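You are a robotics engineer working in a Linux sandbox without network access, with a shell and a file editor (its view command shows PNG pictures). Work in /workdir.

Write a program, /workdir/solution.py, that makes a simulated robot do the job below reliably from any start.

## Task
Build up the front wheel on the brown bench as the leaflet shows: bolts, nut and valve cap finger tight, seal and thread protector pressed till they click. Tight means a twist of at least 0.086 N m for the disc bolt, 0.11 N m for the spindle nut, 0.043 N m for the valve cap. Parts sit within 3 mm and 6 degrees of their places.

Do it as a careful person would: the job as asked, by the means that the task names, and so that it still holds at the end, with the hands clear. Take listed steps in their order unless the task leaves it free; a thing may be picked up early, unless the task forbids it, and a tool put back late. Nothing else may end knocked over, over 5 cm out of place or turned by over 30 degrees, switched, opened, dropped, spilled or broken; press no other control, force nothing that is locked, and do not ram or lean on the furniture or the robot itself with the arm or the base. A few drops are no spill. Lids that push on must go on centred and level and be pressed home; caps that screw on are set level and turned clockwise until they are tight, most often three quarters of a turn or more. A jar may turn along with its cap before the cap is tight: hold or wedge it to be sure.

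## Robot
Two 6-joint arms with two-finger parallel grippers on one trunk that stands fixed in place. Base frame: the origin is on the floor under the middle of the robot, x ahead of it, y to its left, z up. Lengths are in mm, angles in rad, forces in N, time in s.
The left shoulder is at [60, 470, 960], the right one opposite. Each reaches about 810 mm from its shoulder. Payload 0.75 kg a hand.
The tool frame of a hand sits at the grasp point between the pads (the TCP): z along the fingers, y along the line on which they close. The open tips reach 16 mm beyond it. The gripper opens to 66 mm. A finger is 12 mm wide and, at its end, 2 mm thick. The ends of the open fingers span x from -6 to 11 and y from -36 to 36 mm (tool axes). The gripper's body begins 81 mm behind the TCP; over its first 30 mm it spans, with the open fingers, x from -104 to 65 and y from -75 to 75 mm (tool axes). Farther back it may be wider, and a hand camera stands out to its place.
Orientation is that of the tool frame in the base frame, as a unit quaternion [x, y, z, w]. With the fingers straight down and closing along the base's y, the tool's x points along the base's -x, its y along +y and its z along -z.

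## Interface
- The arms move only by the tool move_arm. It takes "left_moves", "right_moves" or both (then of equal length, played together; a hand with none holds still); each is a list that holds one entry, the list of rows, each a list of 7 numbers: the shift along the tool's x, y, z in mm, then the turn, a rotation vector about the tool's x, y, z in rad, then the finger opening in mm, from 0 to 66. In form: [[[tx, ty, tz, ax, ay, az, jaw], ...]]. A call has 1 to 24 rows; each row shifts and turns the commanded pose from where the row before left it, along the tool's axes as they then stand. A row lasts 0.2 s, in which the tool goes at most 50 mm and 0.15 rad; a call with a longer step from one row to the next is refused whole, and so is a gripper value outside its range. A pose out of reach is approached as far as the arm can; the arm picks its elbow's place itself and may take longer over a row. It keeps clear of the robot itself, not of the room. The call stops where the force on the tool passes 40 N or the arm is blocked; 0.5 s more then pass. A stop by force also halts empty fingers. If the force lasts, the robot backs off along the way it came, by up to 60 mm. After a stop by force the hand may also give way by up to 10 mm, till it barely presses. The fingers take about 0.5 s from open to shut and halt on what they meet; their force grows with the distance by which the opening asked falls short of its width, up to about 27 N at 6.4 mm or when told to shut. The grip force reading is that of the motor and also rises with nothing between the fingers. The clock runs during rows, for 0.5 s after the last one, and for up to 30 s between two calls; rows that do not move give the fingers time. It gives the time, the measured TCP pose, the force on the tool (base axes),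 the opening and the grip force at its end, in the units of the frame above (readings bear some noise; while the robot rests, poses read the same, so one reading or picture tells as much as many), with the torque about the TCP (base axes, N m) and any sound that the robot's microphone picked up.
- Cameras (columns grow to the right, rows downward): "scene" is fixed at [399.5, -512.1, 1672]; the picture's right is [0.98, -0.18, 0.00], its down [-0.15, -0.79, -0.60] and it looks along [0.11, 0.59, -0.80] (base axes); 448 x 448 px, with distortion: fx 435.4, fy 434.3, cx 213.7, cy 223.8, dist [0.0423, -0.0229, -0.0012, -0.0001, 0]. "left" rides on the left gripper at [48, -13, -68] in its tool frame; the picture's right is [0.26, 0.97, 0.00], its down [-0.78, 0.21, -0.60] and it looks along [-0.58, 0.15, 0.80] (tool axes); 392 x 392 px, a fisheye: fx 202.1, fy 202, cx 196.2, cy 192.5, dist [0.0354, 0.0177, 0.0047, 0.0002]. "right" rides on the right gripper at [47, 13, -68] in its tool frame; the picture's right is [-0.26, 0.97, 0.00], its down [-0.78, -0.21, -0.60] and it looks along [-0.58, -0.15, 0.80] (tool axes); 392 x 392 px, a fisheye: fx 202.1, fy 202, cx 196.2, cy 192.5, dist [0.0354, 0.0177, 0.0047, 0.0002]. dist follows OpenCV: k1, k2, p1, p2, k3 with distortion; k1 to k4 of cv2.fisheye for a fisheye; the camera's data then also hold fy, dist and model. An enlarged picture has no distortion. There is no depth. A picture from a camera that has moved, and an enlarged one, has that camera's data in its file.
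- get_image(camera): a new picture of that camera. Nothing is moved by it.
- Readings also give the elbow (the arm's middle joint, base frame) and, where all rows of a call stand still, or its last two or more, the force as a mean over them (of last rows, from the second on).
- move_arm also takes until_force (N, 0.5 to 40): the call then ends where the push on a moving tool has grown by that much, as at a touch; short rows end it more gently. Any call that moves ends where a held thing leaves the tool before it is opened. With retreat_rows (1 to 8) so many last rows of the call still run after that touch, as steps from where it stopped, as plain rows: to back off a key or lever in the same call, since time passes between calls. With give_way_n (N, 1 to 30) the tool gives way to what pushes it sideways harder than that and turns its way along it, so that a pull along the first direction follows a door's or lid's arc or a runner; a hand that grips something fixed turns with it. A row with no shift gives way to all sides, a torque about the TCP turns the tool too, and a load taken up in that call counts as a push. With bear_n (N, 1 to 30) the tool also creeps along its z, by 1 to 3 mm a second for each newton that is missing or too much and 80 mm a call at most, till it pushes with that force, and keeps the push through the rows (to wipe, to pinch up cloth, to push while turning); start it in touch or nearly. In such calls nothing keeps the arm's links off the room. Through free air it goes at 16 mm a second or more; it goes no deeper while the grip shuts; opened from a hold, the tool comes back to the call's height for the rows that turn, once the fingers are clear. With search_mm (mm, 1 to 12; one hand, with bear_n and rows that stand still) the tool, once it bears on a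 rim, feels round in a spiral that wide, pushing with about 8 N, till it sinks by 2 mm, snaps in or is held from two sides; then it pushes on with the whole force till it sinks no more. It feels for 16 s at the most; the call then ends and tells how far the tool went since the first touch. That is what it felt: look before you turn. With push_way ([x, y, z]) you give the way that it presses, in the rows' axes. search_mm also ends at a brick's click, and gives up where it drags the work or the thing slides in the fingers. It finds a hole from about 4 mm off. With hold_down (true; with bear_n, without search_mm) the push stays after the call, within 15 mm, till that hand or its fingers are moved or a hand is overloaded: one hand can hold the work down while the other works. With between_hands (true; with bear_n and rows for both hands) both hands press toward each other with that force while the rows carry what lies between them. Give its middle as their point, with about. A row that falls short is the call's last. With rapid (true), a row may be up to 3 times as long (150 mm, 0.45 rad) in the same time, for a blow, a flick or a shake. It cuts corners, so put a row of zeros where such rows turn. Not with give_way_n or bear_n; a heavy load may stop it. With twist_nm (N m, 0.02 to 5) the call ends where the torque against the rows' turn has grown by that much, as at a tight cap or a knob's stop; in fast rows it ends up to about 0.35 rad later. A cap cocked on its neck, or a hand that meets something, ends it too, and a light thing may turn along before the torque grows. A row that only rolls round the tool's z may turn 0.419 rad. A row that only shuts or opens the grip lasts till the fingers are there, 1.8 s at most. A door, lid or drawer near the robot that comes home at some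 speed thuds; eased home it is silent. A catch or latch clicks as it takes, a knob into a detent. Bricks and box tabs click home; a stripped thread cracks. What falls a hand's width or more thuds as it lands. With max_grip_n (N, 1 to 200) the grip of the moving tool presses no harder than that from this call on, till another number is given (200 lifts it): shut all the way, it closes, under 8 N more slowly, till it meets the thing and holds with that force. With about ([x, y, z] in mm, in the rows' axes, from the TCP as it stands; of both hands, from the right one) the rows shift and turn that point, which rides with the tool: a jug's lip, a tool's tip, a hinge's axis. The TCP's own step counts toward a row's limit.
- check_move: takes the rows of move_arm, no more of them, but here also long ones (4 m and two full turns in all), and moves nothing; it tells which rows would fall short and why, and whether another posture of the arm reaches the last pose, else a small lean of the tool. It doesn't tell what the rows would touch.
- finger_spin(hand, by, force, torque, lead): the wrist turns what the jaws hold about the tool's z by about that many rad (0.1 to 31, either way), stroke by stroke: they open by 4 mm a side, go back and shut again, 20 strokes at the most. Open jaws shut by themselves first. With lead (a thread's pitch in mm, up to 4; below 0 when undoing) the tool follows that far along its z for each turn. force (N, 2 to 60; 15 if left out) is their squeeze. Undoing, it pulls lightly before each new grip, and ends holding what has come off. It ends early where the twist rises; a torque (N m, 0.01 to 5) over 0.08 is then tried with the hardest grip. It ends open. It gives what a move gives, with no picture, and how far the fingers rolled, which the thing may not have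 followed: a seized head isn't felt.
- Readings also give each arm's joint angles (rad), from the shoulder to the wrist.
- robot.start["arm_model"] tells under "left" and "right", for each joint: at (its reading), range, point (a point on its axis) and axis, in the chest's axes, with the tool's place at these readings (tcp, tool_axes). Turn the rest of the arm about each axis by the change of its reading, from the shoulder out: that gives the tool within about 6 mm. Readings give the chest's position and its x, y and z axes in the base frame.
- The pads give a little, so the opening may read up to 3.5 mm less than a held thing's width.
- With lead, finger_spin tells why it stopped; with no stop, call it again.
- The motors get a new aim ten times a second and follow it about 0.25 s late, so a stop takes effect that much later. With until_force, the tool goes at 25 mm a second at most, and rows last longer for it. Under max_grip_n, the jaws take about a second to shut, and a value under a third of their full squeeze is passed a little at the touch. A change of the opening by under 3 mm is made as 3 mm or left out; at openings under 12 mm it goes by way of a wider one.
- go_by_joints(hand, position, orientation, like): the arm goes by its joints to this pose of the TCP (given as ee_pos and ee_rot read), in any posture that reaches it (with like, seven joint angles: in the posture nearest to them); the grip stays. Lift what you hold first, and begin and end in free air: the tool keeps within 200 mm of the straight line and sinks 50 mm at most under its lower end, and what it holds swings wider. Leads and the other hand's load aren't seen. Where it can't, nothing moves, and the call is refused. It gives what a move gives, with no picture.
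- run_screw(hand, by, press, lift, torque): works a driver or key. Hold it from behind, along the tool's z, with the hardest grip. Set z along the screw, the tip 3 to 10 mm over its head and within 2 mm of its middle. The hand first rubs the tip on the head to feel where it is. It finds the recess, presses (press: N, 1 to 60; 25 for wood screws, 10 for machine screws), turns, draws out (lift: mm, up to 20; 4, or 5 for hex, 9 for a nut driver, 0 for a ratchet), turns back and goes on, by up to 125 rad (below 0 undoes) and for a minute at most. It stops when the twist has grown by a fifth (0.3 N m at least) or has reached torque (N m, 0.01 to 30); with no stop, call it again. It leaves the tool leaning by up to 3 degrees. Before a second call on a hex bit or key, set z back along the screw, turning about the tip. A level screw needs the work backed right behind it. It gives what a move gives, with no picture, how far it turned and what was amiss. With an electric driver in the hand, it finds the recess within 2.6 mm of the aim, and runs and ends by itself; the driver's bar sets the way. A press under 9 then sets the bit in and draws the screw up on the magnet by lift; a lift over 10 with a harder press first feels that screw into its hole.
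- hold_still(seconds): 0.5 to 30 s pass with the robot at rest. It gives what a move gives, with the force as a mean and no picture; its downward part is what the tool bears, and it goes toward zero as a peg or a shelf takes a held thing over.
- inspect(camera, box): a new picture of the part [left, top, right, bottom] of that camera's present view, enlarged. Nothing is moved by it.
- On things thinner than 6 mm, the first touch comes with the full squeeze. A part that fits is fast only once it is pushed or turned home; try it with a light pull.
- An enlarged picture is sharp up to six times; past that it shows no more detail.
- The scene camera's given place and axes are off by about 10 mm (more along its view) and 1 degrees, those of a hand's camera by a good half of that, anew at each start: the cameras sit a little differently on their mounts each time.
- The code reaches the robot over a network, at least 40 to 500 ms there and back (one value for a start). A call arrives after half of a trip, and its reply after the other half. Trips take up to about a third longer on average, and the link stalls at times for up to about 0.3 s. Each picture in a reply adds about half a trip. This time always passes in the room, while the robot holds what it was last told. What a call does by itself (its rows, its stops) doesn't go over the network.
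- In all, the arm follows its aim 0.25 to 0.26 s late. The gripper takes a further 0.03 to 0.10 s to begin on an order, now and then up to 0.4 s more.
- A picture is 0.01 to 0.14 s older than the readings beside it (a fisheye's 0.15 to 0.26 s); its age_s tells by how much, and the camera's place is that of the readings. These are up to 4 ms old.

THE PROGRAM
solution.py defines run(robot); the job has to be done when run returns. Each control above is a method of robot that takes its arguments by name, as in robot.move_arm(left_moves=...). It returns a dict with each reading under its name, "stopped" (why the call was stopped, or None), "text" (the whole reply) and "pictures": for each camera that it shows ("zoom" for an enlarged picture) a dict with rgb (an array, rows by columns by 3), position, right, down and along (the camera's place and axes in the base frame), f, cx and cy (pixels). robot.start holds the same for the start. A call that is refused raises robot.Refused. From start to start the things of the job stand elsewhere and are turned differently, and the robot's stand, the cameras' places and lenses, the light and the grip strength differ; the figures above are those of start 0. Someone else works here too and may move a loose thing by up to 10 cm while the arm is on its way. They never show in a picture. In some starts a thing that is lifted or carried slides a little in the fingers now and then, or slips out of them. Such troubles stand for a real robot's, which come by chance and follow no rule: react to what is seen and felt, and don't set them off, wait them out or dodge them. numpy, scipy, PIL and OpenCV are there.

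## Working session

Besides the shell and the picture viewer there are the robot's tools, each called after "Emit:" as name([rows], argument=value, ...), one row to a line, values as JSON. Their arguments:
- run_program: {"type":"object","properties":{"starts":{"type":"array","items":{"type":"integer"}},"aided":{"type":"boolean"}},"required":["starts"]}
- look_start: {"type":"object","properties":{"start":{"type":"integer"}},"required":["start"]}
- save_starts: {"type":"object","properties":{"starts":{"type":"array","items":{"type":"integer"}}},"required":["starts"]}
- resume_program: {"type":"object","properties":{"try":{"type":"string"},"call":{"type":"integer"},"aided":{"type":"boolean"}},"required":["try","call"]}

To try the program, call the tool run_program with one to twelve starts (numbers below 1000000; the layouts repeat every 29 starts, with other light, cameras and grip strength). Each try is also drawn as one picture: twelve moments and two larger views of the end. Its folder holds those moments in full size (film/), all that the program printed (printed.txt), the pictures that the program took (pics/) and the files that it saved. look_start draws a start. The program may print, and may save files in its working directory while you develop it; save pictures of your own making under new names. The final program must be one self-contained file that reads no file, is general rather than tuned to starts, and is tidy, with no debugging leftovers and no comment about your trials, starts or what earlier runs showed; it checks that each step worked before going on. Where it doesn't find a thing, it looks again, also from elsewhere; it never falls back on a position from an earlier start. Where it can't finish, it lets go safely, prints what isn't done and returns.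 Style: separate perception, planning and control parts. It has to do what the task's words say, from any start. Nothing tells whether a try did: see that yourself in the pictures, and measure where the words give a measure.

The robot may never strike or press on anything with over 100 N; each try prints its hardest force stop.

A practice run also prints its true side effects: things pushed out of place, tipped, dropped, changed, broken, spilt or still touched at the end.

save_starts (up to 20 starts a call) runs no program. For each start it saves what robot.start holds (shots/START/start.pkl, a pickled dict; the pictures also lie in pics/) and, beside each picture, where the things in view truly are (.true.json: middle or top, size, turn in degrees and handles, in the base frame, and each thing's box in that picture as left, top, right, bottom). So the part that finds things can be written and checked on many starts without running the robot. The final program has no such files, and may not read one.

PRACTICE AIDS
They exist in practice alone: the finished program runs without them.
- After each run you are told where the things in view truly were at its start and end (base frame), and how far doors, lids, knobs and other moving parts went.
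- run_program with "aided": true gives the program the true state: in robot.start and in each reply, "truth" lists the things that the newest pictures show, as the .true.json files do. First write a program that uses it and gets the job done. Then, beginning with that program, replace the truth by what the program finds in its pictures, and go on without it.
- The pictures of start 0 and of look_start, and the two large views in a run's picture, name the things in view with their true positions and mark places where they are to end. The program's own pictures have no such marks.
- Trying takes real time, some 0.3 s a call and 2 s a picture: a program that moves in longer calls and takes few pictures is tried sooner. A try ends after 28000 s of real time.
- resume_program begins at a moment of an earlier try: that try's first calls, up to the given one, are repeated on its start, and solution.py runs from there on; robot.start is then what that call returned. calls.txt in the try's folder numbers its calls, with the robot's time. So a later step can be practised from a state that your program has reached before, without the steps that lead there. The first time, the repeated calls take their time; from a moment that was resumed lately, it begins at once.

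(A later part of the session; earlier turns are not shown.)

Emit:
run_program(starts=[139,150,128,129,130,131,132,133,134,135,136,137], aided=false)

```text
start 139: the program ran to its end; ended at 4811 s after 2802 calls; force stops 0; side effects: none; picture: runs/068_start139/film.png
truly, at the start (base frame, mm): long distance tube middle [604.0, -145.0, 770.0], turned 95.0 degrees; ball bearing middle [248.0, -175.0, 746.0], turned -92.0 degrees; brake disc middle [399.0, 668.0, 758.0], turned -104.0 degrees; short collar middle [538.0, -106.0, 751.0], turned -15.0 degrees; spindle washer middle [260.0, -2.0, 755.0], turned -104.0 degrees; dust seal middle [313.0, -109.0, 744.0], turned 168.0 degrees; disc bolt middle [309.0, -228.0, 758.0], turned -75.0 degrees; disc bolt middle [348.0, -217.0, 758.0], turned -75.0 degrees; disc bolt middle [387.0, -207.0, 758.0], turned -75.0 degrees; disc bolt middle [425.0, -197.0, 758.0], turned -75.0 degrees; spindle nut middle [374.0, -50.0, 745.0], turned -62.0 degrees; thread protector middle [293.0, 480.0, 748.0], turned -113.0 degrees; valve cap middle [267.0, 56.0, 748.0], turned -76.0 degrees; bolt block middle [367.0, -212.0, 750.0], turned -75.0 degrees; washer peg middle [260.0, -2.0, 749.0], turned -104.0 degrees; red plug middle [426.0, -378.0, 746.0], turned -90.0 degrees
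truly, at the end (base frame, mm): ball bearing middle [555.0, 230.0, 856.0], turned -82.0 degrees; brake disc middle [555.0, 230.0, 867.0], turned 180.0 degrees; short collar middle [555.0, 230.0, 873.0], turned 54.0 degrees; spindle washer middle [554.0, 230.0, 885.0], turned -17.0 degrees; dust seal middle [555.0, 230.0, 866.0], turned -138.0 degrees; disc bolt middle [527.0, 202.0, 866.0], turned -79.0 degrees; disc bolt middle [527.0, 258.0, 866.0], turned -33.0 degrees; disc bolt middle [583.0, 258.0, 866.0], turned -70.0 degrees; disc bolt middle [583.0, 202.0, 866.0], turned -50.0 degrees; spindle nut middle [555.0, 230.0, 892.0], turned 64.0 degrees; thread protector middle [555.0, 230.0, 908.0], turned -60.0 degrees; valve cap middle [384.0, 215.0, 876.0], turned -139.0 degrees; green lead middle [329.0, -499.0, 743.0]; green plug middle [426.0, -476.0, 746.0], turned -90.0 degrees; red plug middle [426.0, -424.0, 746.0], turned -90.0 degrees; green plug middle [426.0, -522.0, 746.0], turned -90.0 degrees
Done: finding the wheel
Done: finding the parts
Done: distance tube
Trying again, as the ball bearing isn't where it was
Done: ball bearing
Done: dust seal
Trying again, as the brake disc isn't in the fingers
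Done: brake disc
Done: disc bolt 1
Done: disc bolt 2
Done: disc bolt 3
Done: disc bolt 4
Done: short collar
Done: washer
Done: spindle nut
Trying again, as the valve cap isn't to be seen
Trying again, as the valve cap isn't where it was
Done: valve cap
Done: thread protector

start 150: the program ran to its end; ended at 3528 s after 2030 calls; force stops 0; side effects: none; picture: runs/068_start150/film.png
truly, at the start (base frame, mm): long distance tube middle [449.0, -93.0, 770.0], turned 180.0 degrees; ball bearing middle [509.0, -177.0, 746.0], turned 66.0 degrees; brake disc middle [463.0, 709.0, 758.0], turned -76.0 degrees; short collar middle [553.0, -124.0, 751.0], turned 176.0 degrees; spindle washer middle [311.0, 37.0, 755.0], turned -86.0 degrees; dust seal middle [322.0, -50.0, 744.0], turned -116.0 degrees; disc bolt middle [313.0, -158.0, 758.0], turned -91.0 degrees; disc bolt middle [353.0, -159.0, 758.0], turned -91.0 degrees; disc bolt middle [393.0, -160.0, 758.0], turned -91.0 degrees; disc bolt middle [433.0, -161.0, 758.0], turned -91.0 degrees; spindle nut middle [402.0, -32.0, 745.0], turned -65.0 degrees; thread protector middle [353.0, 405.0, 748.0], turned -53.0 degrees; valve cap middle [302.0, 137.0, 748.0], turned -68.0 degrees; bolt block middle [373.0, -160.0, 750.0], turned -91.0 degrees; washer peg middle [311.0, 37.0, 749.0], turned -86.0 degrees; red lead middle [379.0, -350.0, 743.0]
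truly, at the end (base frame, mm): ball bearing middle [605.0, 280.0, 856.0], turned -157.0 degrees; brake disc middle [605.0, 280.0, 867.0], turned -180.0 degrees; short collar middle [605.0, 280.0, 873.0], turned -102.0 degrees; spindle washer middle [605.0, 280.0, 885.0], turned -55.0 degrees; dust seal middle [605.0, 280.0, 866.0], turned -66.0 degrees; disc bolt middle [633.0, 308.0, 866.0], turned -56.0 degrees; disc bolt middle [633.0, 252.0, 866.0], turned -46.0 degrees; disc bolt middle [577.0, 252.0, 866.0], turned -20.0 degrees; disc bolt middle [577.0, 308.0, 866.0], turned -22.0 degrees; spindle nut middle [605.0, 280.0, 892.0], turned -49.0 degrees; thread protector middle [605.0, 280.0, 908.0], turned -62.0 degrees; valve cap middle [434.0, 265.0, 876.0], turned -104.0 degrees; green lead middle [379.0, -449.0, 743.0]; green plug middle [476.0, -472.0, 746.0], turned -90.0 degrees; green plug middle [476.0, -426.0, 746.0], turned -90.0 degrees; red lead middle [379.0, -350.0, 743.0]
Done: finding the wheel
Done: finding the parts
Done: distance tube
Done: ball bearing
Done: dust seal
Done: brake disc
Done: disc bolt 1
Done: disc bolt 2
Done: disc bolt 3
Done: disc bolt 4
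Done: short collar
Done: washer
Done: spindle nut
Done: valve cap
Done: thread protector

start 128: the program ran to its end; ended at 4246 s after 2448 calls; force stops 1, the hardest at 40 N; side effects: none; picture: runs/068_start128/film.png
truly, at the start (base frame, mm): long distance tube middle [657.0, -208.0, 770.0], turned 157.0 degrees; ball bearing middle [497.0, -182.0, 746.0], turned 118.0 degrees; brake disc middle [506.0, 625.0, 758.0], turned -64.0 degrees; short collar middle [290.0, 218.0, 751.0], turned -158.0 degrees; spindle washer middle [429.0, -174.0, 755.0], turned -69.0 degrees; dust seal middle [313.0, -165.0, 744.0], turned -87.0 degrees; disc bolt middle [384.0, -285.0, 758.0], turned -94.0 degrees; disc bolt middle [424.0, -287.0, 758.0], turned -94.0 degrees; disc bolt middle [464.0, -290.0, 758.0], turned -94.0 degrees; disc bolt middle [504.0, -293.0, 758.0], turned -94.0 degrees; spindle nut middle [361.0, 90.0, 745.0], turned -104.0 degrees; thread protector middle [339.0, 334.0, 748.0], turned -63.0 degrees; valve cap middle [320.0, 10.0, 748.0], turned -94.0 degrees; washer peg middle [429.0, -174.0, 749.0], turned -69.0 degrees; bolt block middle [444.0, -289.0, 750.0], turned -94.0 degrees; red lead middle [379.0, -450.0, 743.0]
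truly, at the end (base frame, mm): brake disc middle [605.0, 180.0, 867.0], turned 180.0 degrees; short collar middle [605.0, 180.0, 873.0], turned 151.0 degrees; spindle washer middle [605.0, 180.0, 885.0], turned -19.0 degrees; dust seal middle [605.0, 180.0, 866.0], turned -39.0 degrees; disc bolt middle [633.0, 152.0, 866.0], turned -45.0 degrees; disc bolt middle [577.0, 152.0, 866.0], turned 21.0 degrees; disc bolt middle [577.0, 208.0, 866.0], turned -38.0 degrees; disc bolt middle [633.0, 208.0, 866.0], turned -52.0 degrees; spindle nut middle [605.0, 180.0, 892.0], turned -178.0 degrees; thread protector middle [605.0, 180.0, 908.0], turned -33.0 degrees; valve cap middle [434.0, 165.0, 876.0], turned -143.0 degrees; red lead middle [379.0, -450.0, 743.0]; green lead middle [379.0, -549.0, 743.0]; red plug middle [476.0, -474.0, 746.0], turned -90.0 degrees; red plug middle [476.0, -428.0, 746.0], turned -90.0 degrees; green plug middle [476.0, -526.0, 746.0], turned -90.0 degrees
Done: finding the wheel
Done: finding the parts
Done: distance tube
Trying again, as the ball bearing isn't where it was
Done: ball bearing
Done: dust seal
Done: brake disc
Done: disc bolt 1
Done: disc bolt 2
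Done: disc bolt 3
Trying again, as the disc bolt isn't where it was
Trying again, as the disc bolt isn't where it was
Trying again, as the disc bolt isn't where it was
Done: disc bolt 4
Done: short collar
Done: washer
Done: spindle nut
Done: valve cap
Done: thread protector

start 129: the program ran to its end; ended at 4212 s after 2438 calls; force stops 0; side effects: none; picture: runs/068_start129/film.png
truly, at the start (base frame, mm): long distance tube middle [671.0, -289.0, 770.0], turned -98.0 degrees; ball bearing middle [509.0, -223.0, 746.0], turned -101.0 degrees; brake disc middle [489.0, 551.0, 758.0], turned -94.0 degrees; short collar middle [292.0, 63.0, 751.0], turned 150.0 degrees; spindle washer middle [320.0, -164.0, 755.0], turned -84.0 degrees; dust seal middle [411.0, -198.0, 744.0], turned -78.0 degrees; disc bolt middle [378.0, -288.0, 758.0], turned -101.0 degrees; disc bolt middle [417.0, -295.0, 758.0], turned -101.0 degrees; disc bolt middle [457.0, -303.0, 758.0], turned -101.0 degrees; disc bolt middle [496.0, -310.0, 758.0], turned -101.0 degrees; spindle nut middle [353.0, 7.0, 745.0], turned -100.0 degrees; thread protector middle [335.0, 426.0, 748.0], turned -63.0 degrees; valve cap middle [302.0, 5.0, 748.0], turned -100.0 degrees; bolt block middle [437.0, -299.0, 750.0], turned -101.0 degrees; washer peg middle [320.0, -164.0, 749.0], turned -84.0 degrees; red plug middle [476.0, -478.0, 746.0], turned -90.0 degrees
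truly, at the end (base frame, mm): long distance tube middle [605.0, 130.0, 820.0], turned -26.0 degrees; brake disc middle [604.0, 130.0, 867.0], turned 180.0 degrees; short collar middle [605.0, 130.0, 873.0], turned 89.0 degrees; spindle washer middle [605.0, 130.0, 885.0], turned -48.0 degrees; dust seal middle [605.0, 130.0, 866.0], turned -12.0 degrees; disc bolt middle [633.0, 102.0, 866.0], turned -119.0 degrees; disc bolt middle [633.0, 158.0, 866.0], turned -46.0 degrees; disc bolt middle [577.0, 102.0, 866.0], turned -52.0 degrees; disc bolt middle [577.0, 158.0, 866.0], turned -36.0 degrees; spindle nut middle [605.0, 130.0, 892.0], turned -62.0 degrees; thread protector middle [605.0, 130.0, 908.0], turned 13.0 degrees; valve cap middle [434.0, 115.0, 876.0], turned -161.0 degrees; red lead middle [379.0, -500.0, 743.0]; red plug middle [476.0, -478.0, 746.0], turned -90.0 degrees; red plug middle [476.0, -524.0, 746.0], turned -90.0 degrees; green lead middle [379.0, -599.0, 743.0]
Done: finding the wheel
Done: finding the parts
Done: distance tube
Trying again, as the ball bearing isn't where it was
Done: ball bearing
Done: dust seal
Done: brake disc
Done: disc bolt 1
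Done: disc bolt 2
Done: disc bolt 3
Done: disc bolt 4
Done: short collar
Done: washer
Trying again, as no free way to the spindle nut
Done: spindle nut
Done: valve cap
Done: thread protector

start 130: the program ran to its end; ended at 2049 s after 1238 calls; force stops 1, the hardest at 40 N; side effects: none; picture: runs/068_start130/film.png
truly, at the start (base frame, mm): long distance tube middle [540.0, -171.0, 770.0], turned 152.0 degrees; ball bearing middle [619.0, -124.0, 746.0], turned 149.0 degrees; brake disc middle [542.0, 671.0, 758.0], turned -85.0 degrees; short collar middle [288.0, 164.0, 751.0], turned -150.0 degrees; spindle washer middle [307.0, -1.0, 755.0], turned -101.0 degrees; dust seal middle [350.0, -157.0, 744.0], turned -79.0 degrees; disc bolt middle [344.0, -230.0, 758.0], turned -86.0 degrees; disc bolt middle [384.0, -227.0, 758.0], turned -86.0 degrees; disc bolt middle [424.0, -224.0, 758.0], turned -86.0 degrees; disc bolt middle [464.0, -221.0, 758.0], turned -86.0 degrees; spindle nut middle [439.0, -117.0, 745.0], turned -119.0 degrees; thread protector middle [359.0, 551.0, 748.0], turned -125.0 degrees; valve cap middle [404.0, -59.0, 748.0], turned -79.0 degrees; washer peg middle [307.0, -1.0, 749.0], turned -101.0 degrees; bolt block middle [404.0, -225.0, 750.0], turned -86.0 degrees; bench wheel middle [605.0, 230.0, 826.0], turned -90.0 degrees
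truly, at the end (base frame, mm): brake disc middle [605.0, 230.0, 867.0], turned -180.0 degrees; short collar middle [288.0, 164.0, 751.0], turned -150.0 degrees; spindle washer middle [307.0, -1.0, 755.0], turned -101.0 degrees; dust seal middle [605.0, 230.0, 866.0], turned -49.0 degrees; disc bolt middle [345.0, -229.0, 758.0], turned -86.0 degrees; disc bolt middle [633.0, 202.0, 866.0], turned 130.0 degrees; disc bolt middle [425.0, -224.0, 758.0], turned -86.0 degrees; disc bolt middle [465.0, -221.0, 758.0], turned -86.0 degrees; spindle nut middle [439.0, -117.0, 745.0], turned -119.0 degrees; thread protector middle [359.0, 551.0, 748.0], turned -125.0 degrees; valve cap middle [404.0, -59.0, 748.0], turned -79.0 degrees; green lead middle [379.0, -499.0, 743.0]; red lead middle [379.0, -400.0, 743.0]; green plug middle [476.0, -476.0, 746.0], turned -90.0 degrees; red plug middle [476.0, -424.0, 746.0], turned -90.0 degrees; green plug middle [476.0, -522.0, 746.0], turned -90.0 degrees
Done: finding the wheel
Done: finding the parts
Done: distance tube
Trying again, as the ball bearing isn't where it was
Done: ball bearing
Done: dust seal
Done: brake disc
Done: disc bolt 1
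Trying again, as the disc bolt isn't where it was
Trying again, as the disc bolt isn't where it was
Trying again, as the disc bolt isn't where it was
Trying again, as the disc bolt isn't where it was
Trying again, as the disc bolt isn't where it was
Trying again, as the disc bolt isn't where it was
Not done, as the disc bolt isn't where it was: disc bolt 2, disc bolt 3, disc bolt 4, short collar, washer, spindle nut, valve cap, thread protector

start 131: the program ran to its end; ended at 2320 s after 2337 calls; force stops 4, the hardest at 94 N; side effects: none; picture: runs/068_start131/film.png
truly, at the start (base frame, mm): long distance tube middle [386.0, -248.0, 770.0], turned 176.0 degrees; ball bearing middle [677.0, -89.0, 746.0], turned -81.0 degrees; brake disc middle [555.0, 645.0, 758.0], turned -93.0 degrees; short collar middle [647.0, -213.0, 751.0], turned -44.0 degrees; spindle washer middle [359.0, -21.0, 755.0], turned -105.0 degrees; dust seal middle [387.0, -166.0, 744.0], turned -64.0 degrees; disc bolt middle [462.0, -173.0, 758.0], turned -88.0 degrees; disc bolt middle [502.0, -171.0, 758.0], turned -88.0 degrees; disc bolt middle [542.0, -170.0, 758.0], turned -88.0 degrees; disc bolt middle [582.0, -168.0, 758.0], turned -88.0 degrees; spindle nut middle [491.0, -65.0, 745.0], turned -98.0 degrees; thread protector middle [369.0, 527.0, 748.0], turned -84.0 degrees; valve cap middle [352.0, 124.0, 748.0], turned -54.0 degrees; washer peg middle [359.0, -21.0, 749.0], turned -105.0 degrees; bolt block middle [522.0, -170.0, 750.0], turned -88.0 degrees; red lead middle [429.0, -400.0, 743.0]
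truly, at the end (base frame, mm): long distance tube middle [658.0, 232.0, 820.0], turned -123.0 degrees; ball bearing middle [657.0, 232.0, 856.0], turned -77.0 degrees; brake disc middle [657.0, 232.0, 867.0], turned -180.0 degrees; short collar middle [647.0, -213.0, 751.0], turned -44.0 degrees; spindle washer middle [359.0, -21.0, 755.0], turned -105.0 degrees; dust seal middle [658.0, 232.0, 866.0], turned -25.0 degrees; disc bolt middle [462.0, -173.0, 758.0], turned -88.0 degrees; disc bolt middle [502.0, -171.0, 758.0], turned -88.0 degrees; disc bolt middle [542.0, -170.0, 758.0], turned -88.0 degrees; disc bolt middle [582.0, -168.0, 758.0], turned -88.0 degrees; spindle nut middle [491.0, -65.0, 745.0], turned -98.0 degrees; thread protector middle [369.0, 527.0, 748.0], turned -84.0 degrees; valve cap middle [352.0, 124.0, 748.0], turned -54.0 degrees; green lead middle [429.0, -499.0, 743.0]; red lead middle [429.0, -400.0, 743.0]; green plug middle [526.0, -476.0, 746.0], turned -90.0 degrees
Done: finding the wheel
Done: finding the parts
Done: distance tube
Done: ball bearing
Done: dust seal
Trying again, as the brake disc doesn't sit in its seat
Trying again, as the brake disc doesn't sit in its seat
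Trying again, as the brake disc doesn't sit in its seat
Trying again, as the brake disc doesn't sit in its seat
Trying again, as the brake disc doesn't sit in its seat
Not done, as the brake disc doesn't sit in its seat: brake disc, disc bolt 1, disc bolt 2, disc bolt 3, disc bolt 4, short collar, washer, spindle nut, valve cap, thread protector

start 132: the program ran to its end; ended at 1919 s after 1422 calls; force stops 8, the hardest at 40 N; side effects: none; picture: runs/068_start132/film.png
truly, at the start (base frame, mm): long distance tube middle [357.0, -305.0, 770.0], turned -42.0 degrees; ball bearing middle [636.0, -236.0, 746.0], turned -22.0 degrees; brake disc middle [529.0, 618.0, 758.0], turned -87.0 degrees; short collar middle [519.0, -193.0, 751.0], turned 180.0 degrees; spindle washer middle [356.0, -64.0, 755.0], turned -99.0 degrees; dust seal middle [365.0, -162.0, 744.0], turned 140.0 degrees; disc bolt middle [461.0, -211.0, 749.0], turned -44.0 degrees; disc bolt middle [448.0, -252.0, 758.0], turned -90.0 degrees; disc bolt middle [488.0, -252.0, 758.0], turned -90.0 degrees; disc bolt middle [528.0, -252.0, 758.0], turned -90.0 degrees; spindle nut middle [512.0, -101.0, 745.0], turned -72.0 degrees; thread protector middle [370.0, 378.0, 748.0], turned -102.0 degrees; valve cap middle [434.0, -105.0, 748.0], turned -120.0 degrees; washer peg middle [356.0, -64.0, 749.0], turned -99.0 degrees; bolt block middle [468.0, -252.0, 750.0], turned -90.0 degrees; red lead middle [429.0, -450.0, 743.0]
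truly, at the end (base frame, mm): long distance tube middle [655.0, 180.0, 820.0], turned -7.0 degrees; brake disc middle [529.0, 618.0, 758.0], turned -87.0 degrees; short collar middle [519.0, -193.0, 751.0], turned 180.0 degrees; spindle washer middle [356.0, -64.0, 755.0], turned -99.0 degrees; dust seal middle [655.0, 180.0, 867.0], turned 178.0 degrees; disc bolt middle [461.0, -211.0, 749.0], turned -44.0 degrees; disc bolt middle [448.0, -252.0, 758.0], turned -90.0 degrees; disc bolt middle [488.0, -252.0, 758.0], turned -90.0 degrees; disc bolt middle [528.0, -252.0, 758.0], turned -90.0 degrees; spindle nut middle [512.0, -101.0, 745.0], turned -72.0 degrees; thread protector middle [370.0, 378.0, 748.0], turned -102.0 degrees; valve cap middle [434.0, -105.0, 748.0], turned -120.0 degrees; red lead middle [429.0, -450.0, 743.0]; green lead middle [429.0, -549.0, 743.0]; red plug middle [526.0, -474.0, 746.0], turned -90.0 degrees; green plug middle [526.0, -526.0, 746.0], turned -90.0 degrees
Done: finding the wheel
Done: finding the parts
Done: distance tube
Trying again, as the ball bearing isn't to be seen in its place
Done: ball bearing
Trying again, as the dust seal isn't in the fingers
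Not done, as the dust seal isn't to be seen: dust seal, brake disc, disc bolt 1, disc bolt 2, disc bolt 3, disc bolt 4, short collar, washer, spindle nut, valve cap, thread protector

start 133: the program ran to its end; ended at 3859 s after 2540 calls; force stops 0; side effects: none; picture: runs/068_start133/film.png
truly, at the start (base frame, mm): long distance tube middle [695.0, -184.0, 770.0], turned -13.0 degrees; ball bearing middle [390.0, -155.0, 746.0], turned -80.0 degrees; brake disc middle [521.0, 679.0, 758.0], turned -94.0 degrees; short collar middle [385.0, 64.0, 751.0], turned -88.0 degrees; spindle washer middle [504.0, -131.0, 755.0], turned -83.0 degrees; dust seal middle [449.0, -144.0, 744.0], turned -89.0 degrees; disc bolt middle [416.0, -213.0, 749.0], turned -142.0 degrees; disc bolt middle [513.0, -211.0, 758.0], turned -84.0 degrees; disc bolt middle [553.0, -207.0, 758.0], turned -84.0 degrees; disc bolt middle [593.0, -203.0, 758.0], turned -84.0 degrees; spindle nut middle [537.0, -72.0, 745.0], turned -60.0 degrees; thread protector middle [478.0, 494.0, 748.0], turned -92.0 degrees; valve cap middle [412.0, 138.0, 748.0], turned -83.0 degrees; washer peg middle [504.0, -131.0, 749.0], turned -83.0 degrees; bolt block middle [533.0, -209.0, 750.0], turned -84.0 degrees; red lead middle [479.0, -400.0, 743.0]
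truly, at the end (base frame, mm): long distance tube middle [705.0, 230.0, 820.0], turned -20.0 degrees; ball bearing middle [705.0, 230.0, 856.0], turned -35.0 degrees; brake disc middle [705.0, 231.0, 867.0], turned -179.0 degrees; short collar middle [705.0, 230.0, 873.0], turned -138.0 degrees; spindle washer middle [705.0, 230.0, 885.0], turned -17.0 degrees; dust seal middle [705.0, 230.0, 866.0], turned -32.0 degrees; disc bolt middle [677.0, 258.0, 866.0], turned 155.0 degrees; disc bolt middle [733.0, 202.0, 866.0], turned -164.0 degrees; disc bolt middle [677.0, 202.0, 866.0], turned -147.0 degrees; spindle nut middle [705.0, 230.0, 892.0], turned 10.0 degrees; thread protector middle [705.0, 230.0, 908.0], turned -16.0 degrees; valve cap middle [534.0, 215.0, 876.0], turned -128.0 degrees; green lead middle [479.0, -499.0, 743.0]; red lead middle [479.0, -400.0, 743.0]; green plug middle [576.0, -476.0, 746.0], turned -90.0 degrees; red plug middle [576.0, -424.0, 746.0], turned -90.0 degrees
Done: finding the wheel
Done: finding the parts
Done: distance tube
Done: ball bearing
Done: dust seal
Done: brake disc
Done: disc bolt 1
Done: disc bolt 2
Done: disc bolt 3
Done: disc bolt 4
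Done: short collar
Done: washer
Done: spindle nut
Done: valve cap
Done: thread protector

start 134: the program ran to its end; ended at 4106 s after 2416 calls; force stops 0; side effects: none; picture: runs/068_start134/film.png
truly, at the start (base frame, mm): long distance tube middle [700.0, -180.0, 770.0], turned 119.0 degrees; ball bearing middle [575.0, -199.0, 746.0], turned -14.0 degrees; brake disc middle [479.0, 630.0, 758.0], turned -104.0 degrees; short collar middle [311.0, -194.0, 751.0], turned -10.0 degrees; spindle washer middle [360.0, -112.0, 755.0], turned -91.0 degrees; dust seal middle [421.0, -168.0, 744.0], turned -160.0 degrees; disc bolt middle [344.0, -288.0, 758.0], turned -76.0 degrees; disc bolt middle [383.0, -278.0, 758.0], turned -76.0 degrees; disc bolt middle [421.0, -269.0, 758.0], turned -76.0 degrees; disc bolt middle [460.0, -259.0, 758.0], turned -76.0 degrees; spindle nut middle [429.0, -78.0, 745.0], turned -93.0 degrees; thread protector middle [445.0, 448.0, 748.0], turned -73.0 degrees; valve cap middle [319.0, -9.0, 748.0], turned -60.0 degrees; washer peg middle [360.0, -112.0, 749.0], turned -91.0 degrees; bolt block middle [402.0, -274.0, 750.0], turned -76.0 degrees; bench wheel middle [605.0, 180.0, 826.0], turned -90.0 degrees
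truly, at the end (base frame, mm): ball bearing middle [605.0, 180.0, 856.0], turned 141.0 degrees; brake disc middle [605.0, 180.0, 867.0], turned 90.0 degrees; short collar middle [605.0, 180.0, 873.0], turned 3.0 degrees; spindle washer middle [605.0, 180.0, 885.0], turned -66.0 degrees; dust seal middle [605.0, 180.0, 866.0], turned -50.0 degrees; disc bolt middle [633.0, 208.0, 866.0], turned -53.0 degrees; disc bolt middle [633.0, 152.0, 866.0], turned -46.0 degrees; disc bolt middle [577.0, 208.0, 866.0], turned -32.0 degrees; disc bolt middle [577.0, 152.0, 866.0], turned -31.0 degrees; spindle nut middle [605.0, 180.0, 892.0], turned -177.0 degrees; thread protector middle [605.0, 180.0, 908.0], turned -48.0 degrees; valve cap middle [434.0, 165.0, 876.0], turned -98.0 degrees; red lead middle [379.0, -450.0, 743.0]; green lead middle [379.0, -549.0, 743.0]; red plug middle [476.0, -474.0, 746.0], turned -90.0 degrees; red plug middle [476.0, -428.0, 746.0], turned -90.0 degrees
Done: finding the wheel
Done: finding the parts
Done: distance tube
Done: ball bearing
Done: dust seal
Trying again, as the brake disc isn't in the fingers
Done: brake disc
Done: disc bolt 1
Done: disc bolt 2
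Trying again, as the short collar isn't where it was
Done: disc bolt 3
Done: disc bolt 4
Done: short collar
Done: washer
Done: spindle nut
Done: valve cap
Done: thread protector

start 135: the program ran to its end; ended at 3672 s after 2225 calls; force stops 1, the hardest at 40 N; side effects: none; picture: runs/068_start135/film.png
truly, at the start (base frame, mm): long distance tube middle [568.0, -142.0, 770.0], turned -85.0 degrees; ball bearing middle [649.0, -103.0, 746.0], turned -159.0 degrees; brake disc middle [466.0, 712.0, 758.0], turned -95.0 degrees; short collar middle [401.0, -68.0, 751.0], turned -156.0 degrees; spindle washer middle [363.0, -17.0, 755.0], turned -84.0 degrees; dust seal middle [322.0, -76.0, 744.0], turned -102.0 degrees; disc bolt middle [323.0, -159.0, 758.0], turned -95.0 degrees; disc bolt middle [363.0, -163.0, 758.0], turned -95.0 degrees; disc bolt middle [402.0, -167.0, 758.0], turned -95.0 degrees; disc bolt middle [442.0, -171.0, 758.0], turned -95.0 degrees; spindle nut middle [355.0, 189.0, 745.0], turned -102.0 degrees; thread protector middle [304.0, 475.0, 748.0], turned -117.0 degrees; valve cap middle [315.0, 169.0, 748.0], turned -105.0 degrees; bolt block middle [383.0, -165.0, 750.0], turned -95.0 degrees; washer peg middle [363.0, -17.0, 749.0], turned -84.0 degrees; red lead middle [379.0, -350.0, 743.0]
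truly, at the end (base frame, mm): brake disc middle [606.0, 279.0, 867.0], turned -180.0 degrees; short collar middle [606.0, 280.0, 873.0], turned -123.0 degrees; spindle washer middle [605.0, 279.0, 885.0], turned -47.0 degrees; dust seal middle [605.0, 280.0, 866.0], turned -25.0 degrees; disc bolt middle [577.0, 308.0, 866.0], turned -24.0 degrees; disc bolt middle [633.0, 252.0, 866.0], turned -109.0 degrees; disc bolt middle [577.0, 252.0, 866.0], turned -33.0 degrees; disc bolt middle [633.0, 308.0, 866.0], turned -54.0 degrees; spindle nut middle [605.0, 280.0, 892.0], turned -109.0 degrees; thread protector middle [605.0, 280.0, 908.0], turned -48.0 degrees; valve cap middle [434.0, 265.0, 876.0], turned -154.0 degrees; green lead middle [379.0, -449.0, 743.0]; green plug middle [476.0, -472.0, 746.0], turned -90.0 degrees; green plug middle [476.0, -426.0, 746.0], turned -90.0 degrees; white plug middle [476.0, -524.0, 746.0], turned -90.0 degrees; red lead middle [379.0, -350.0, 743.0]
Done: finding the wheel
Done: finding the parts
Done: distance tube
Done: ball bearing
Done: dust seal
Done: brake disc
Done: disc bolt 1
Done: disc bolt 2
Done: disc bolt 3
Done: disc bolt 4
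Trying again, as the short collar isn't in the fingers
Done: short collar
Done: washer
Done: spindle nut
Done: valve cap
Done: thread protector

start 136: the program ran to its end; ended at 3626 s after 2257 calls; force stops 0; side effects: none; picture: runs/068_start136/film.png
truly, at the start (base frame, mm): long distance tube middle [396.0, -120.0, 770.0], turned 125.0 degrees; ball bearing middle [586.0, -116.0, 746.0], turned -117.0 degrees; brake disc middle [475.0, 656.0, 758.0], turned -96.0 degrees; short collar middle [296.0, -133.0, 751.0], turned -111.0 degrees; spindle washer middle [450.0, -120.0, 755.0], turned -81.0 degrees; dust seal middle [348.0, -114.0, 744.0], turned -95.0 degrees; disc bolt middle [384.0, -233.0, 758.0], turned -72.0 degrees; disc bolt middle [422.0, -221.0, 758.0], turned -72.0 degrees; disc bolt middle [459.0, -208.0, 758.0], turned -72.0 degrees; disc bolt middle [497.0, -195.0, 758.0], turned -72.0 degrees; spindle nut middle [383.0, -56.0, 745.0], turned -111.0 degrees; thread protector middle [323.0, 393.0, 748.0], turned -90.0 degrees; valve cap middle [314.0, 99.0, 748.0], turned -80.0 degrees; bolt block middle [440.0, -214.0, 750.0], turned -72.0 degrees; red lead middle [379.0, -400.0, 743.0]; red plug middle [476.0, -378.0, 746.0], turned -90.0 degrees
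truly, at the end (base frame, mm): long distance tube middle [614.0, 244.0, 820.0], turned 151.0 degrees; ball bearing middle [614.0, 244.0, 856.0], turned -53.0 degrees; brake disc middle [614.0, 243.0, 867.0], turned 173.0 degrees; short collar middle [614.0, 244.0, 873.0], turned -65.0 degrees; spindle washer middle [614.0, 244.0, 885.0], turned -46.0 degrees; dust seal middle [614.0, 244.0, 866.0], turned -21.0 degrees; disc bolt middle [639.0, 213.0, 866.0], turned 8.0 degrees; disc bolt middle [645.0, 269.0, 866.0], turned -127.0 degrees; disc bolt middle [589.0, 275.0, 866.0], turned -25.0 degrees; disc bolt middle [583.0, 219.0, 866.0], turned -24.0 degrees; spindle nut middle [614.0, 244.0, 892.0], turned -112.0 degrees; thread protector middle [614.0, 244.0, 908.0], turned -48.0 degrees; valve cap middle [442.0, 248.0, 876.0], turned -114.0 degrees; green lead middle [379.0, -499.0, 743.0]; red lead middle [379.0, -400.0, 743.0]; green plug middle [476.0, -476.0, 746.0], turned -90.0 degrees
Done: finding the wheel
Done: finding the parts
Done: distance tube
Done: ball bearing
Done: dust seal
Done: brake disc
Trying again, as the disc bolt has levered the hand aside
Trying again, as the disc bolt doesn't come tight
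Done: disc bolt 1
Done: disc bolt 2
Done: disc bolt 3
Done: disc bolt 4
Done: short collar
Done: washer
Done: spindle nut
Done: valve cap
Done: thread protector

start 137: the program ran to its end; ended at 3352 s after 2132 calls; force stops 0; side effects: none; picture: runs/068_start137/film.png
truly, at the start (base frame, mm): long distance tube middle [636.0, -79.0, 770.0], turned 55.0 degrees; ball bearing middle [484.0, -66.0, 746.0], turned -126.0 degrees; brake disc middle [479.0, 718.0, 758.0], turned -71.0 degrees; short collar middle [311.0, -153.0, 751.0], turned -22.0 degrees; spindle washer middle [362.0, -11.0, 755.0], turned -92.0 degrees; dust seal middle [277.0, -44.0, 744.0], turned -57.0 degrees; disc bolt middle [370.0, -164.0, 758.0], turned -77.0 degrees; disc bolt middle [409.0, -155.0, 758.0], turned -77.0 degrees; disc bolt middle [448.0, -146.0, 758.0], turned -77.0 degrees; disc bolt middle [487.0, -137.0, 758.0], turned -77.0 degrees; spindle nut middle [323.0, 162.0, 745.0], turned -109.0 degrees; thread protector middle [255.0, 531.0, 748.0], turned -92.0 degrees; valve cap middle [262.0, 108.0, 748.0], turned -102.0 degrees; bolt block middle [429.0, -151.0, 750.0], turned -77.0 degrees; washer peg middle [362.0, -11.0, 749.0], turned -92.0 degrees; red plug middle [426.0, -328.0, 746.0], turned -90.0 degrees
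truly, at the end (base frame, mm): brake disc middle [555.0, 280.0, 867.0], turned -179.0 degrees; short collar middle [555.0, 280.0, 873.0], turned 55.0 degrees; spindle washer middle [555.0, 280.0, 885.0], turned -24.0 degrees; dust seal middle [555.0, 280.0, 866.0], turned -16.0 degrees; disc bolt middle [583.0, 308.0, 866.0], turned -80.0 degrees; disc bolt middle [527.0, 308.0, 866.0], turned -25.0 degrees; disc bolt middle [583.0, 252.0, 866.0], turned -49.0 degrees; disc bolt middle [527.0, 252.0, 866.0], turned -20.0 degrees; spindle nut middle [555.0, 280.0, 892.0], turned 129.0 degrees; thread protector middle [555.0, 280.0, 908.0], turned -139.0 degrees; valve cap middle [384.0, 265.0, 876.0], turned -164.0 degrees; green lead middle [329.0, -449.0, 743.0]; green plug middle [426.0, -472.0, 746.0], turned -90.0 degrees; green plug middle [426.0, -426.0, 746.0], turned -90.0 degrees; white plug middle [426.0, -524.0, 746.0], turned -90.0 degrees; red plug middle [426.0, -374.0, 746.0], turned -90.0 degrees
Done: finding the wheel
Done: finding the parts
Trying again, as the distance tube isn't in the fingers
Done: distance tube
Trying again, as the ball bearing isn't in the fingers
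Trying again, as the ball bearing isn't in the fingers
Done: ball bearing
Done: dust seal
Done: brake disc
Done: disc bolt 1
Done: disc bolt 2
Done: disc bolt 3
Done: disc bolt 4
Done: short collar
Done: washer
Done: spindle nut
Done: valve cap
Done: thread protector
```

```bash
cd /workdir; for r in runs/068_*; do echo $r $(( ($(stat -c %Y $r/said.txt) - $(stat -c %Y $r/solution.py))/60 )) min $(tail -1 $r/said.txt); done; echo 130; tail -26 runs/068_start130/said.txt | cut -c1-150; echo 131; grep -n -A200 "plan (" runs/068_start131/said.txt | cut -d- -f2- | cut -c1-130 | head -34; grep ">>" runs/068_start131/said.txt | cut -c1-130; echo 132; grep -A200 "fetched ball" runs/068_start132/said.txt | cut -c1-130 | head -70
```

```text
runs/068_start128 206 min [2448 4246s] end
runs/068_start129 191 min [2438 4212s] end
runs/068_start130 94 min [1238 2049s] end
runs/068_start131 122 min [2337 2320s] end
runs/068_start132 58 min [1422 1919s] end
runs/068_start133 199 min [2540 3859s] end
runs/068_start134 199 min [2416 4106s] end
runs/068_start135 182 min [2225 3672s] end
runs/068_start136 197 min [2257 3626s] end
runs/068_start137 140 min [2132 3352s] end
runs/068_start139 182 min [2802 4811s] end
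runs/068_start150 189 min [2030 3528s] end
130
[1025 1672s] grip 35.50 [-0.19  0.41  0.39]
[1026 1674s]   end 11.40 [-1.26  2.65  0.11] -48.04 [-20.8   9.    3.7]
[1030 1684s] grip 35.50 [-0.29  0.15 -0.18]
[1031 1686s]   end 10.90 [-1.39  2.82  0.31] -48.26 [-21.6   7.9   3.8]
[1035 1691s] height disc bolt 853.98 [  1.69   0.01 852.82] 8.46 1.00 1.00
[1039 1696s] wheel [0.47 0.03 0.  ] -0.05 0.82
[1048 1716s] TROUBLE the disc bolt isn't where it was
[1060 1735s] wheel [ 0.39 -0.05  0.  ] -0.04 0.84
[1069 1748s] wheel [ 0.49 -0.09  0.  ] 0.06 0.83
[1078 1768s] TROUBLE the disc bolt isn't where it was
[1090 1788s] wheel [0.29 0.02 0.  ] 0.01 0.87
[1099 1801s] wheel [ 0.44 -0.02  0.  ] 0.02 0.84
[1108 1821s] TROUBLE the disc bolt isn't where it was
[1120 1840s] wheel [ 0.58 -0.32  0.  ] 0.01 0.87
[1129 1854s] wheel [ 0.32 -0.12  0.  ] -0.06 0.85
[1138 1874s] TROUBLE the disc bolt isn't where it was
[1150 1893s] wheel [0.5  0.09 0.  ] 0.04 0.85
[1159 1907s] wheel [0.32 0.13 0.  ] 0.04 0.85
[1168 1927s] TROUBLE the disc bolt isn't where it was
[1180 1946s] wheel [ 0.55 -0.11  0.  ] 0.02 0.84
[1189 1960s] wheel [ 0.25 -0.06  0.  ] 0.04 0.83
[1198 1980s] TROUBLE the disc bolt isn't where it was
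[1210 1999s] wheel [ 0.53 -0.03  0.  ] 0.02 0.87
[1219 2013s] wheel [ 0.35 -0.26  0.  ] 0.03 0.88
[1228 2033s] TROUBLE the disc bolt isn't where it was
[1238 2049s] end
131
1, 35, 0, 3, 10, 2.9, 1.11)
[545 642s] take [0.13 0.35 0.88]
[550 657s] over 24.60 [-0.32 -2.79  1.45]
[560 666s] down 24.60 [ 0.56 -0.82  4.41]
[566 674s] disc [ 3.93 12.18  4.11 -5.61  1.9  -0.56]
[594 700s] spindle [ 0.22  0.28 -0.  ] 0.82 [-0.73 -0.19  0.27]
[594 700s] disc [-0.76 -0.52 -0.    0.21 -0.06  1.13]
[620 724s] spindle [ 0.09  0.16 -0.  ] 0.85 [-0.59 -0.29  0.31]
[620 724s] disc [-0.47 -0.5  -0.    0.18  0.04  0.68]
[646 747s] spindle [ 0.17  0.34 -0.  ] 0.83 [-0.47 -0.36  0.52]
[646 747s] disc [-0.28 -0.79 -0.    0.14  0.04  0.42]
[676 775s] disc [-2.01  4.47  0.33  0.12  0.09  2.81]
[708 804s] disc [  2.31 -10.04   4.05   6.35   0.72  -0.94]
[734 828s] disc [0.82 5.77 0.52 0.19 0.01 0.32]
[762 854s] disc [1.1  4.29 0.31 0.21 0.04 1.46]
[788 878s] disc [ 0.22  3.94  0.48  0.18 -0.04  0.43]
[816 904s] disc [0.14 4.01 0.36 0.12 0.04 0.27]
[839 925s] TROUBLE the brake disc doesn't sit in its seat
[865 952s] disc [0.87 4.   0.13 0.2  0.09 1.07]
[895 979s] disc [0.21 3.89 0.51 0.13 0.01 0.98]
[925 1006s] disc [0.71 3.86 0.41 0.18 0.06 1.43]
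[933 1015s] >> stopped in row 1 (left hand): the force on the tool passed its limit at 40 N (the readings 
[952 1031s] disc [-1.47  6.34  0.44  0.17  0.03  0.99]
[978 1054s] disc [ 0.28  5.59  0.5   0.19 -0.01  2.35]
[1004 1078s] disc [-0.54  6.39  0.42  0.14  0.04  2.85]
[1034 1106s] disc [0.13 5.44 0.5  0.16 0.01 0.34]
[1062 1132s] disc [0.45 5.51 0.65 0.15 0.03 0.89]
[1088 1156s] disc [0.64 5.37 0.57 0.19 0.   1.18]
[1114 1180s] disc [-0.01  4.57  0.38  0.18  0.08  1.78]
[1139 1203s] TROUBLE the brake disc doesn't sit in its seat
[1165 1229s] disc [-1.5   5.62  0.3   0.1   0.03 -0.21]
[1191 1253s] disc [0.36 5.21 0.26 0.2  0.04 2.63]
[1217 1278s] disc [-0.85  4.81  0.5   0.17  0.03  0.17]
[1243 1301s] disc [0.24 5.   0.46 0.17 0.01 2.22]
[528 622s] >> None snap
[933 1015s] >> stopped in row 1 (left hand): the force on the tool passed its limit at 40 N (the readings 
[1318 1370s] >> stopped in row 1 (left hand): the force on the tool passed its limit at 94 N (the readings 
[1535 1572s] >> stopped in row 1 (left hand): the force on the tool passed its limit at 40 N (the readings 
[1859 1873s] >> stopped in row 1 (left hand): the force on the tool passed its limit at 40 N (the readings 
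132
[399 450s] fetched ball bearing 30.15
[402 456s] hold ball bearing 35.80 [ 0.31 -0.56  0.41 -0.16 -0.02 -0.  ]
[409 462s] try [ 0.  0. -0.] [-0.82  0.27 -3.45] 3.45
[412 464s] hold ball bearing 35.80 [ 0.7  -0.04  0.27 -0.24 -4.3  -0.  ]
[412 464s] in [ 0.31 -0.16 -8.2 ] 8.20
[414 469s] twist 8 [ -0.96   0.4  880.84] [-14.2   9.5   3. ] 35.80
[415 472s] twist 8.00 [ -0.22   0.78 877.83] [-13.9   4.4   3.2] 35.80
[416 475s] twist 8.00 [ -0.59   0.22 875.34] [-15.2  10.    5.5] 35.80
[417 478s] twist 8.00 [ -0.01   0.63 873.45] [-17.5   6.3   6.9] 35.80
[418 481s] twist 8.00 [ -1.38   0.06 870.97] [-16.8  10.8   7.1] 35.80
[419 484s] twist 8.00 [ -0.46   0.76 868.54] [-13.1   4.4   5.8] 35.50
[420 487s] twist 8.00 [ -1.77   0.38 865.47] [-15.2  10.5   7.2] 34.90
[426 494s] height ball bearing 866.70 [  0.25  -0.33 866.7 ] -0.00 0.97 1.00
[432 504s] tamp 12 [ 0.85 -1.   -2.57] 876.13 [-10.5   7.1   9.6]
[433 507s] tamp 12 [ 1.68  1.93 -2.86] 875.84 [-10.4   3.5   9.9]
[434 509s] tamp 12 [-0.56  0.48 -2.74] 875.96 [ 21.5 -10.6  10.3]
[440 516s] tamp 12 [ 0.15 -0.8  -0.32] 875.64 [-7.8  5.6  9.6]
[441 519s] tamp 12 [ 2.08  1.51 -0.79] 875.17 [-11.    3.6  10.8]
[442 521s] tamp 12 [-1.01  0.45 -0.82] 875.15 [19.5 -9.4  8. ]
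[450 530s] tamp 15 [ 1.9  -1.21 -0.69] 874.45 [-9.1  7.  14.5]
[451 533s] tamp 15 [ 1.09  3.09 -0.69] 874.45 [-16.1   7.2  17.1]
[452 536s] tamp 15 [-4.46  2.97 -0.44] 874.71 [18.9 -8.1 12.5]
[458 543s] tamp 18 [ 3.46 -2.14 -0.88] 873.82 [-13.8  10.   15.9]
[468 554s] tamp 21 [-0.59 -0.95  0.01] 873.83 [-15.9  10.8  18.9]
[469 557s] tamp 21 [ 0.77  2.34 -0.28] 873.54 [-19.1   8.2  20.7]
[470 560s] tamp 21 [-4.28  1.87 -0.04] 873.79 [ 4.2 -1.  16.2]
[478 569s] tamp 24 [ 3.06 -1.55 -0.99] 872.80 [-16.1  12.3  20.6]
[479 572s] tamp 24 [ 2.25  1.71 -0.95] 872.84 [-19.5   7.8  22. ]
[480 573s] >> stopped in row 3 (left hand): the force on the tool passed its limit at 40 N (the readings 
[481 574s] tamp 24 [0.38 2.27 1.23] 875.02 [-15.8   6.9  -3.9]
[487 582s] tamp 27 [ 0.16 -0.64 -2.9 ] 872.11 [-18.6  13.3  23.8]
[488 583s] >> stopped in row 3 (left hand): the force on the tool passed its limit at 40 N (the readings 
[489 584s] tamp 27 [-1.01 -0.23 -1.18] 873.84 [-1.7  0.9 -1.2]
[495 591s] tamp 28 [ 0.13 -0.98 -1.85] 871.99 [-20.2  12.8  25.8]
[496 592s] >> stopped in row 3 (left hand): the force on the tool passed its limit at 40 N (the readings 
[497 593s] tamp 28 [-0.84 -0.37  0.24] 874.08 [-5.1  4.6 -3.4]
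[503 602s] tamp 28 [-1.31 -1.03 -2.26] 871.81 [-22.4  13.7  25.6]
[504 603s] >> stopped in row 6 (left hand): the force on the tool passed its limit at 40 N (the readings 
[505 604s] tamp 28 [-1.66 -0.51  2.49] 876.57 [16.7 -9.5  1. ]
[511 612s] tamp 28 [-0.53 -0.92 -5.05] 871.51 [-21.8  14.4  25.5]
[512 613s] >> stopped in row 3 (left hand): the force on the tool passed its limit at 40 N (the readings 
[513 614s] tamp 28 [-0.69 -0.73 -2.28] 874.29 [-5.9  3.8 -1.4]
[519 621s] tamp 28 [-0.06 -1.23 -3.1 ] 871.19 [-20.3  13.4  24.9]
[520 623s] >> stopped in row 5 (left hand): the force on the tool passed its limit at 40 N (the readings 
[521 624s] tamp 28 [0.79 0.62 0.63] 874.92 [15.8 -9.3  1.1]
[527 631s] tamp 28 [-0.51 -1.12 -4.44] 870.48 [-21.5  14.2  26.1]
[528 632s] >> stopped in row 3 (left hand): the force on the tool passed its limit at 40 N (the readings 
[529 633s] tamp 28 [-0.35 -0.77 -1.77] 873.15 [ 8.3 -4.6  0.8]
[535 640s] height ball bearing 855.17 [  1.47  -0.65 855.17] -0.00 0.28 1.00
[538 643s] height ball bearing 855.36 [ -0.96   0.16 855.36] -0.00 0.30 0.84
[541 648s] height ball bearing 855.35 [  0.53  -0.95 855.35] 0.00 0.22 1.00
[544 654s] height ball bearing 855.21 [  0.8    1.06 855.21] 0.00 0.28 0.85
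[544 654s] TROUBLE the ball bearing isn't to be seen in its place
[555 666s] wheel [-0.08 -0.01  0.  ] 0.04 0.91
[942 1249s] height ball bearing 859.96 [  1.09  -0.31 859.96] -0.00 0.60 1.00
[948 1258s] tamp 12 [ 1.46 -1.28 -0.85] 871.11 [-9.8  6.2 10.7]
[949 1261s] tamp 12 [ 2.33  1.57 -0.53] 871.42 [-10.7   4.   10.8]
[950 1263s] tamp 12 [-3.04  2.63 -0.63] 871.33 [13.4 -6.3 11.5]
[956 1271s] tamp 15 [ 2.05 -1.23 -0.72] 870.61 [-10.4   7.5  13. ]
[957 1274s] tamp 15 [ 3.05  0.81 -0.52] 870.81 [-9.7  3.  13.4]
[958 1276s] tamp 15 [-2.8   1.6  -0.36] 870.97 [15.4 -6.3 13.3]
[964 1283s] tamp 18 [ 1.51 -1.24 -0.64] 870.33 [-11.1   8.6  14.9]
[965 1286s] tamp 18 [ 1.65  1.99 -1.14] 869.83 [-12.4   5.3  16.2]
[966 1288s] tamp 18 [-2.42 -0.15 -0.82] 870.15 [11.5 -5.3 13.6]
[972 1296s] tamp 21 [ 1.11 -0.83 -0.51] 869.64 [-11.1   7.9  17.6]
[973 1298s] tamp 21 [ 1.07  2.61 -1.02] 869.13 [-15.    7.2  20.2]
[974 1301s] tamp 21 [-2.48 -0.13 -1.02] 869.13 [18.2 -7.7 17.6]
[982 1310s] tamp 24 [ 2.63 -1.42 -0.71] 868.43 [-13.   10.5  20.9]
[983 1313s] tamp 24 [ 0.81  3.43 -1.05] 868.08 [-20.    8.7  23.5]
[989 1322s] tamp 27 [-0.03 -0.79 -0.35] 867.73 [-17.2  12.5  23.7]
```

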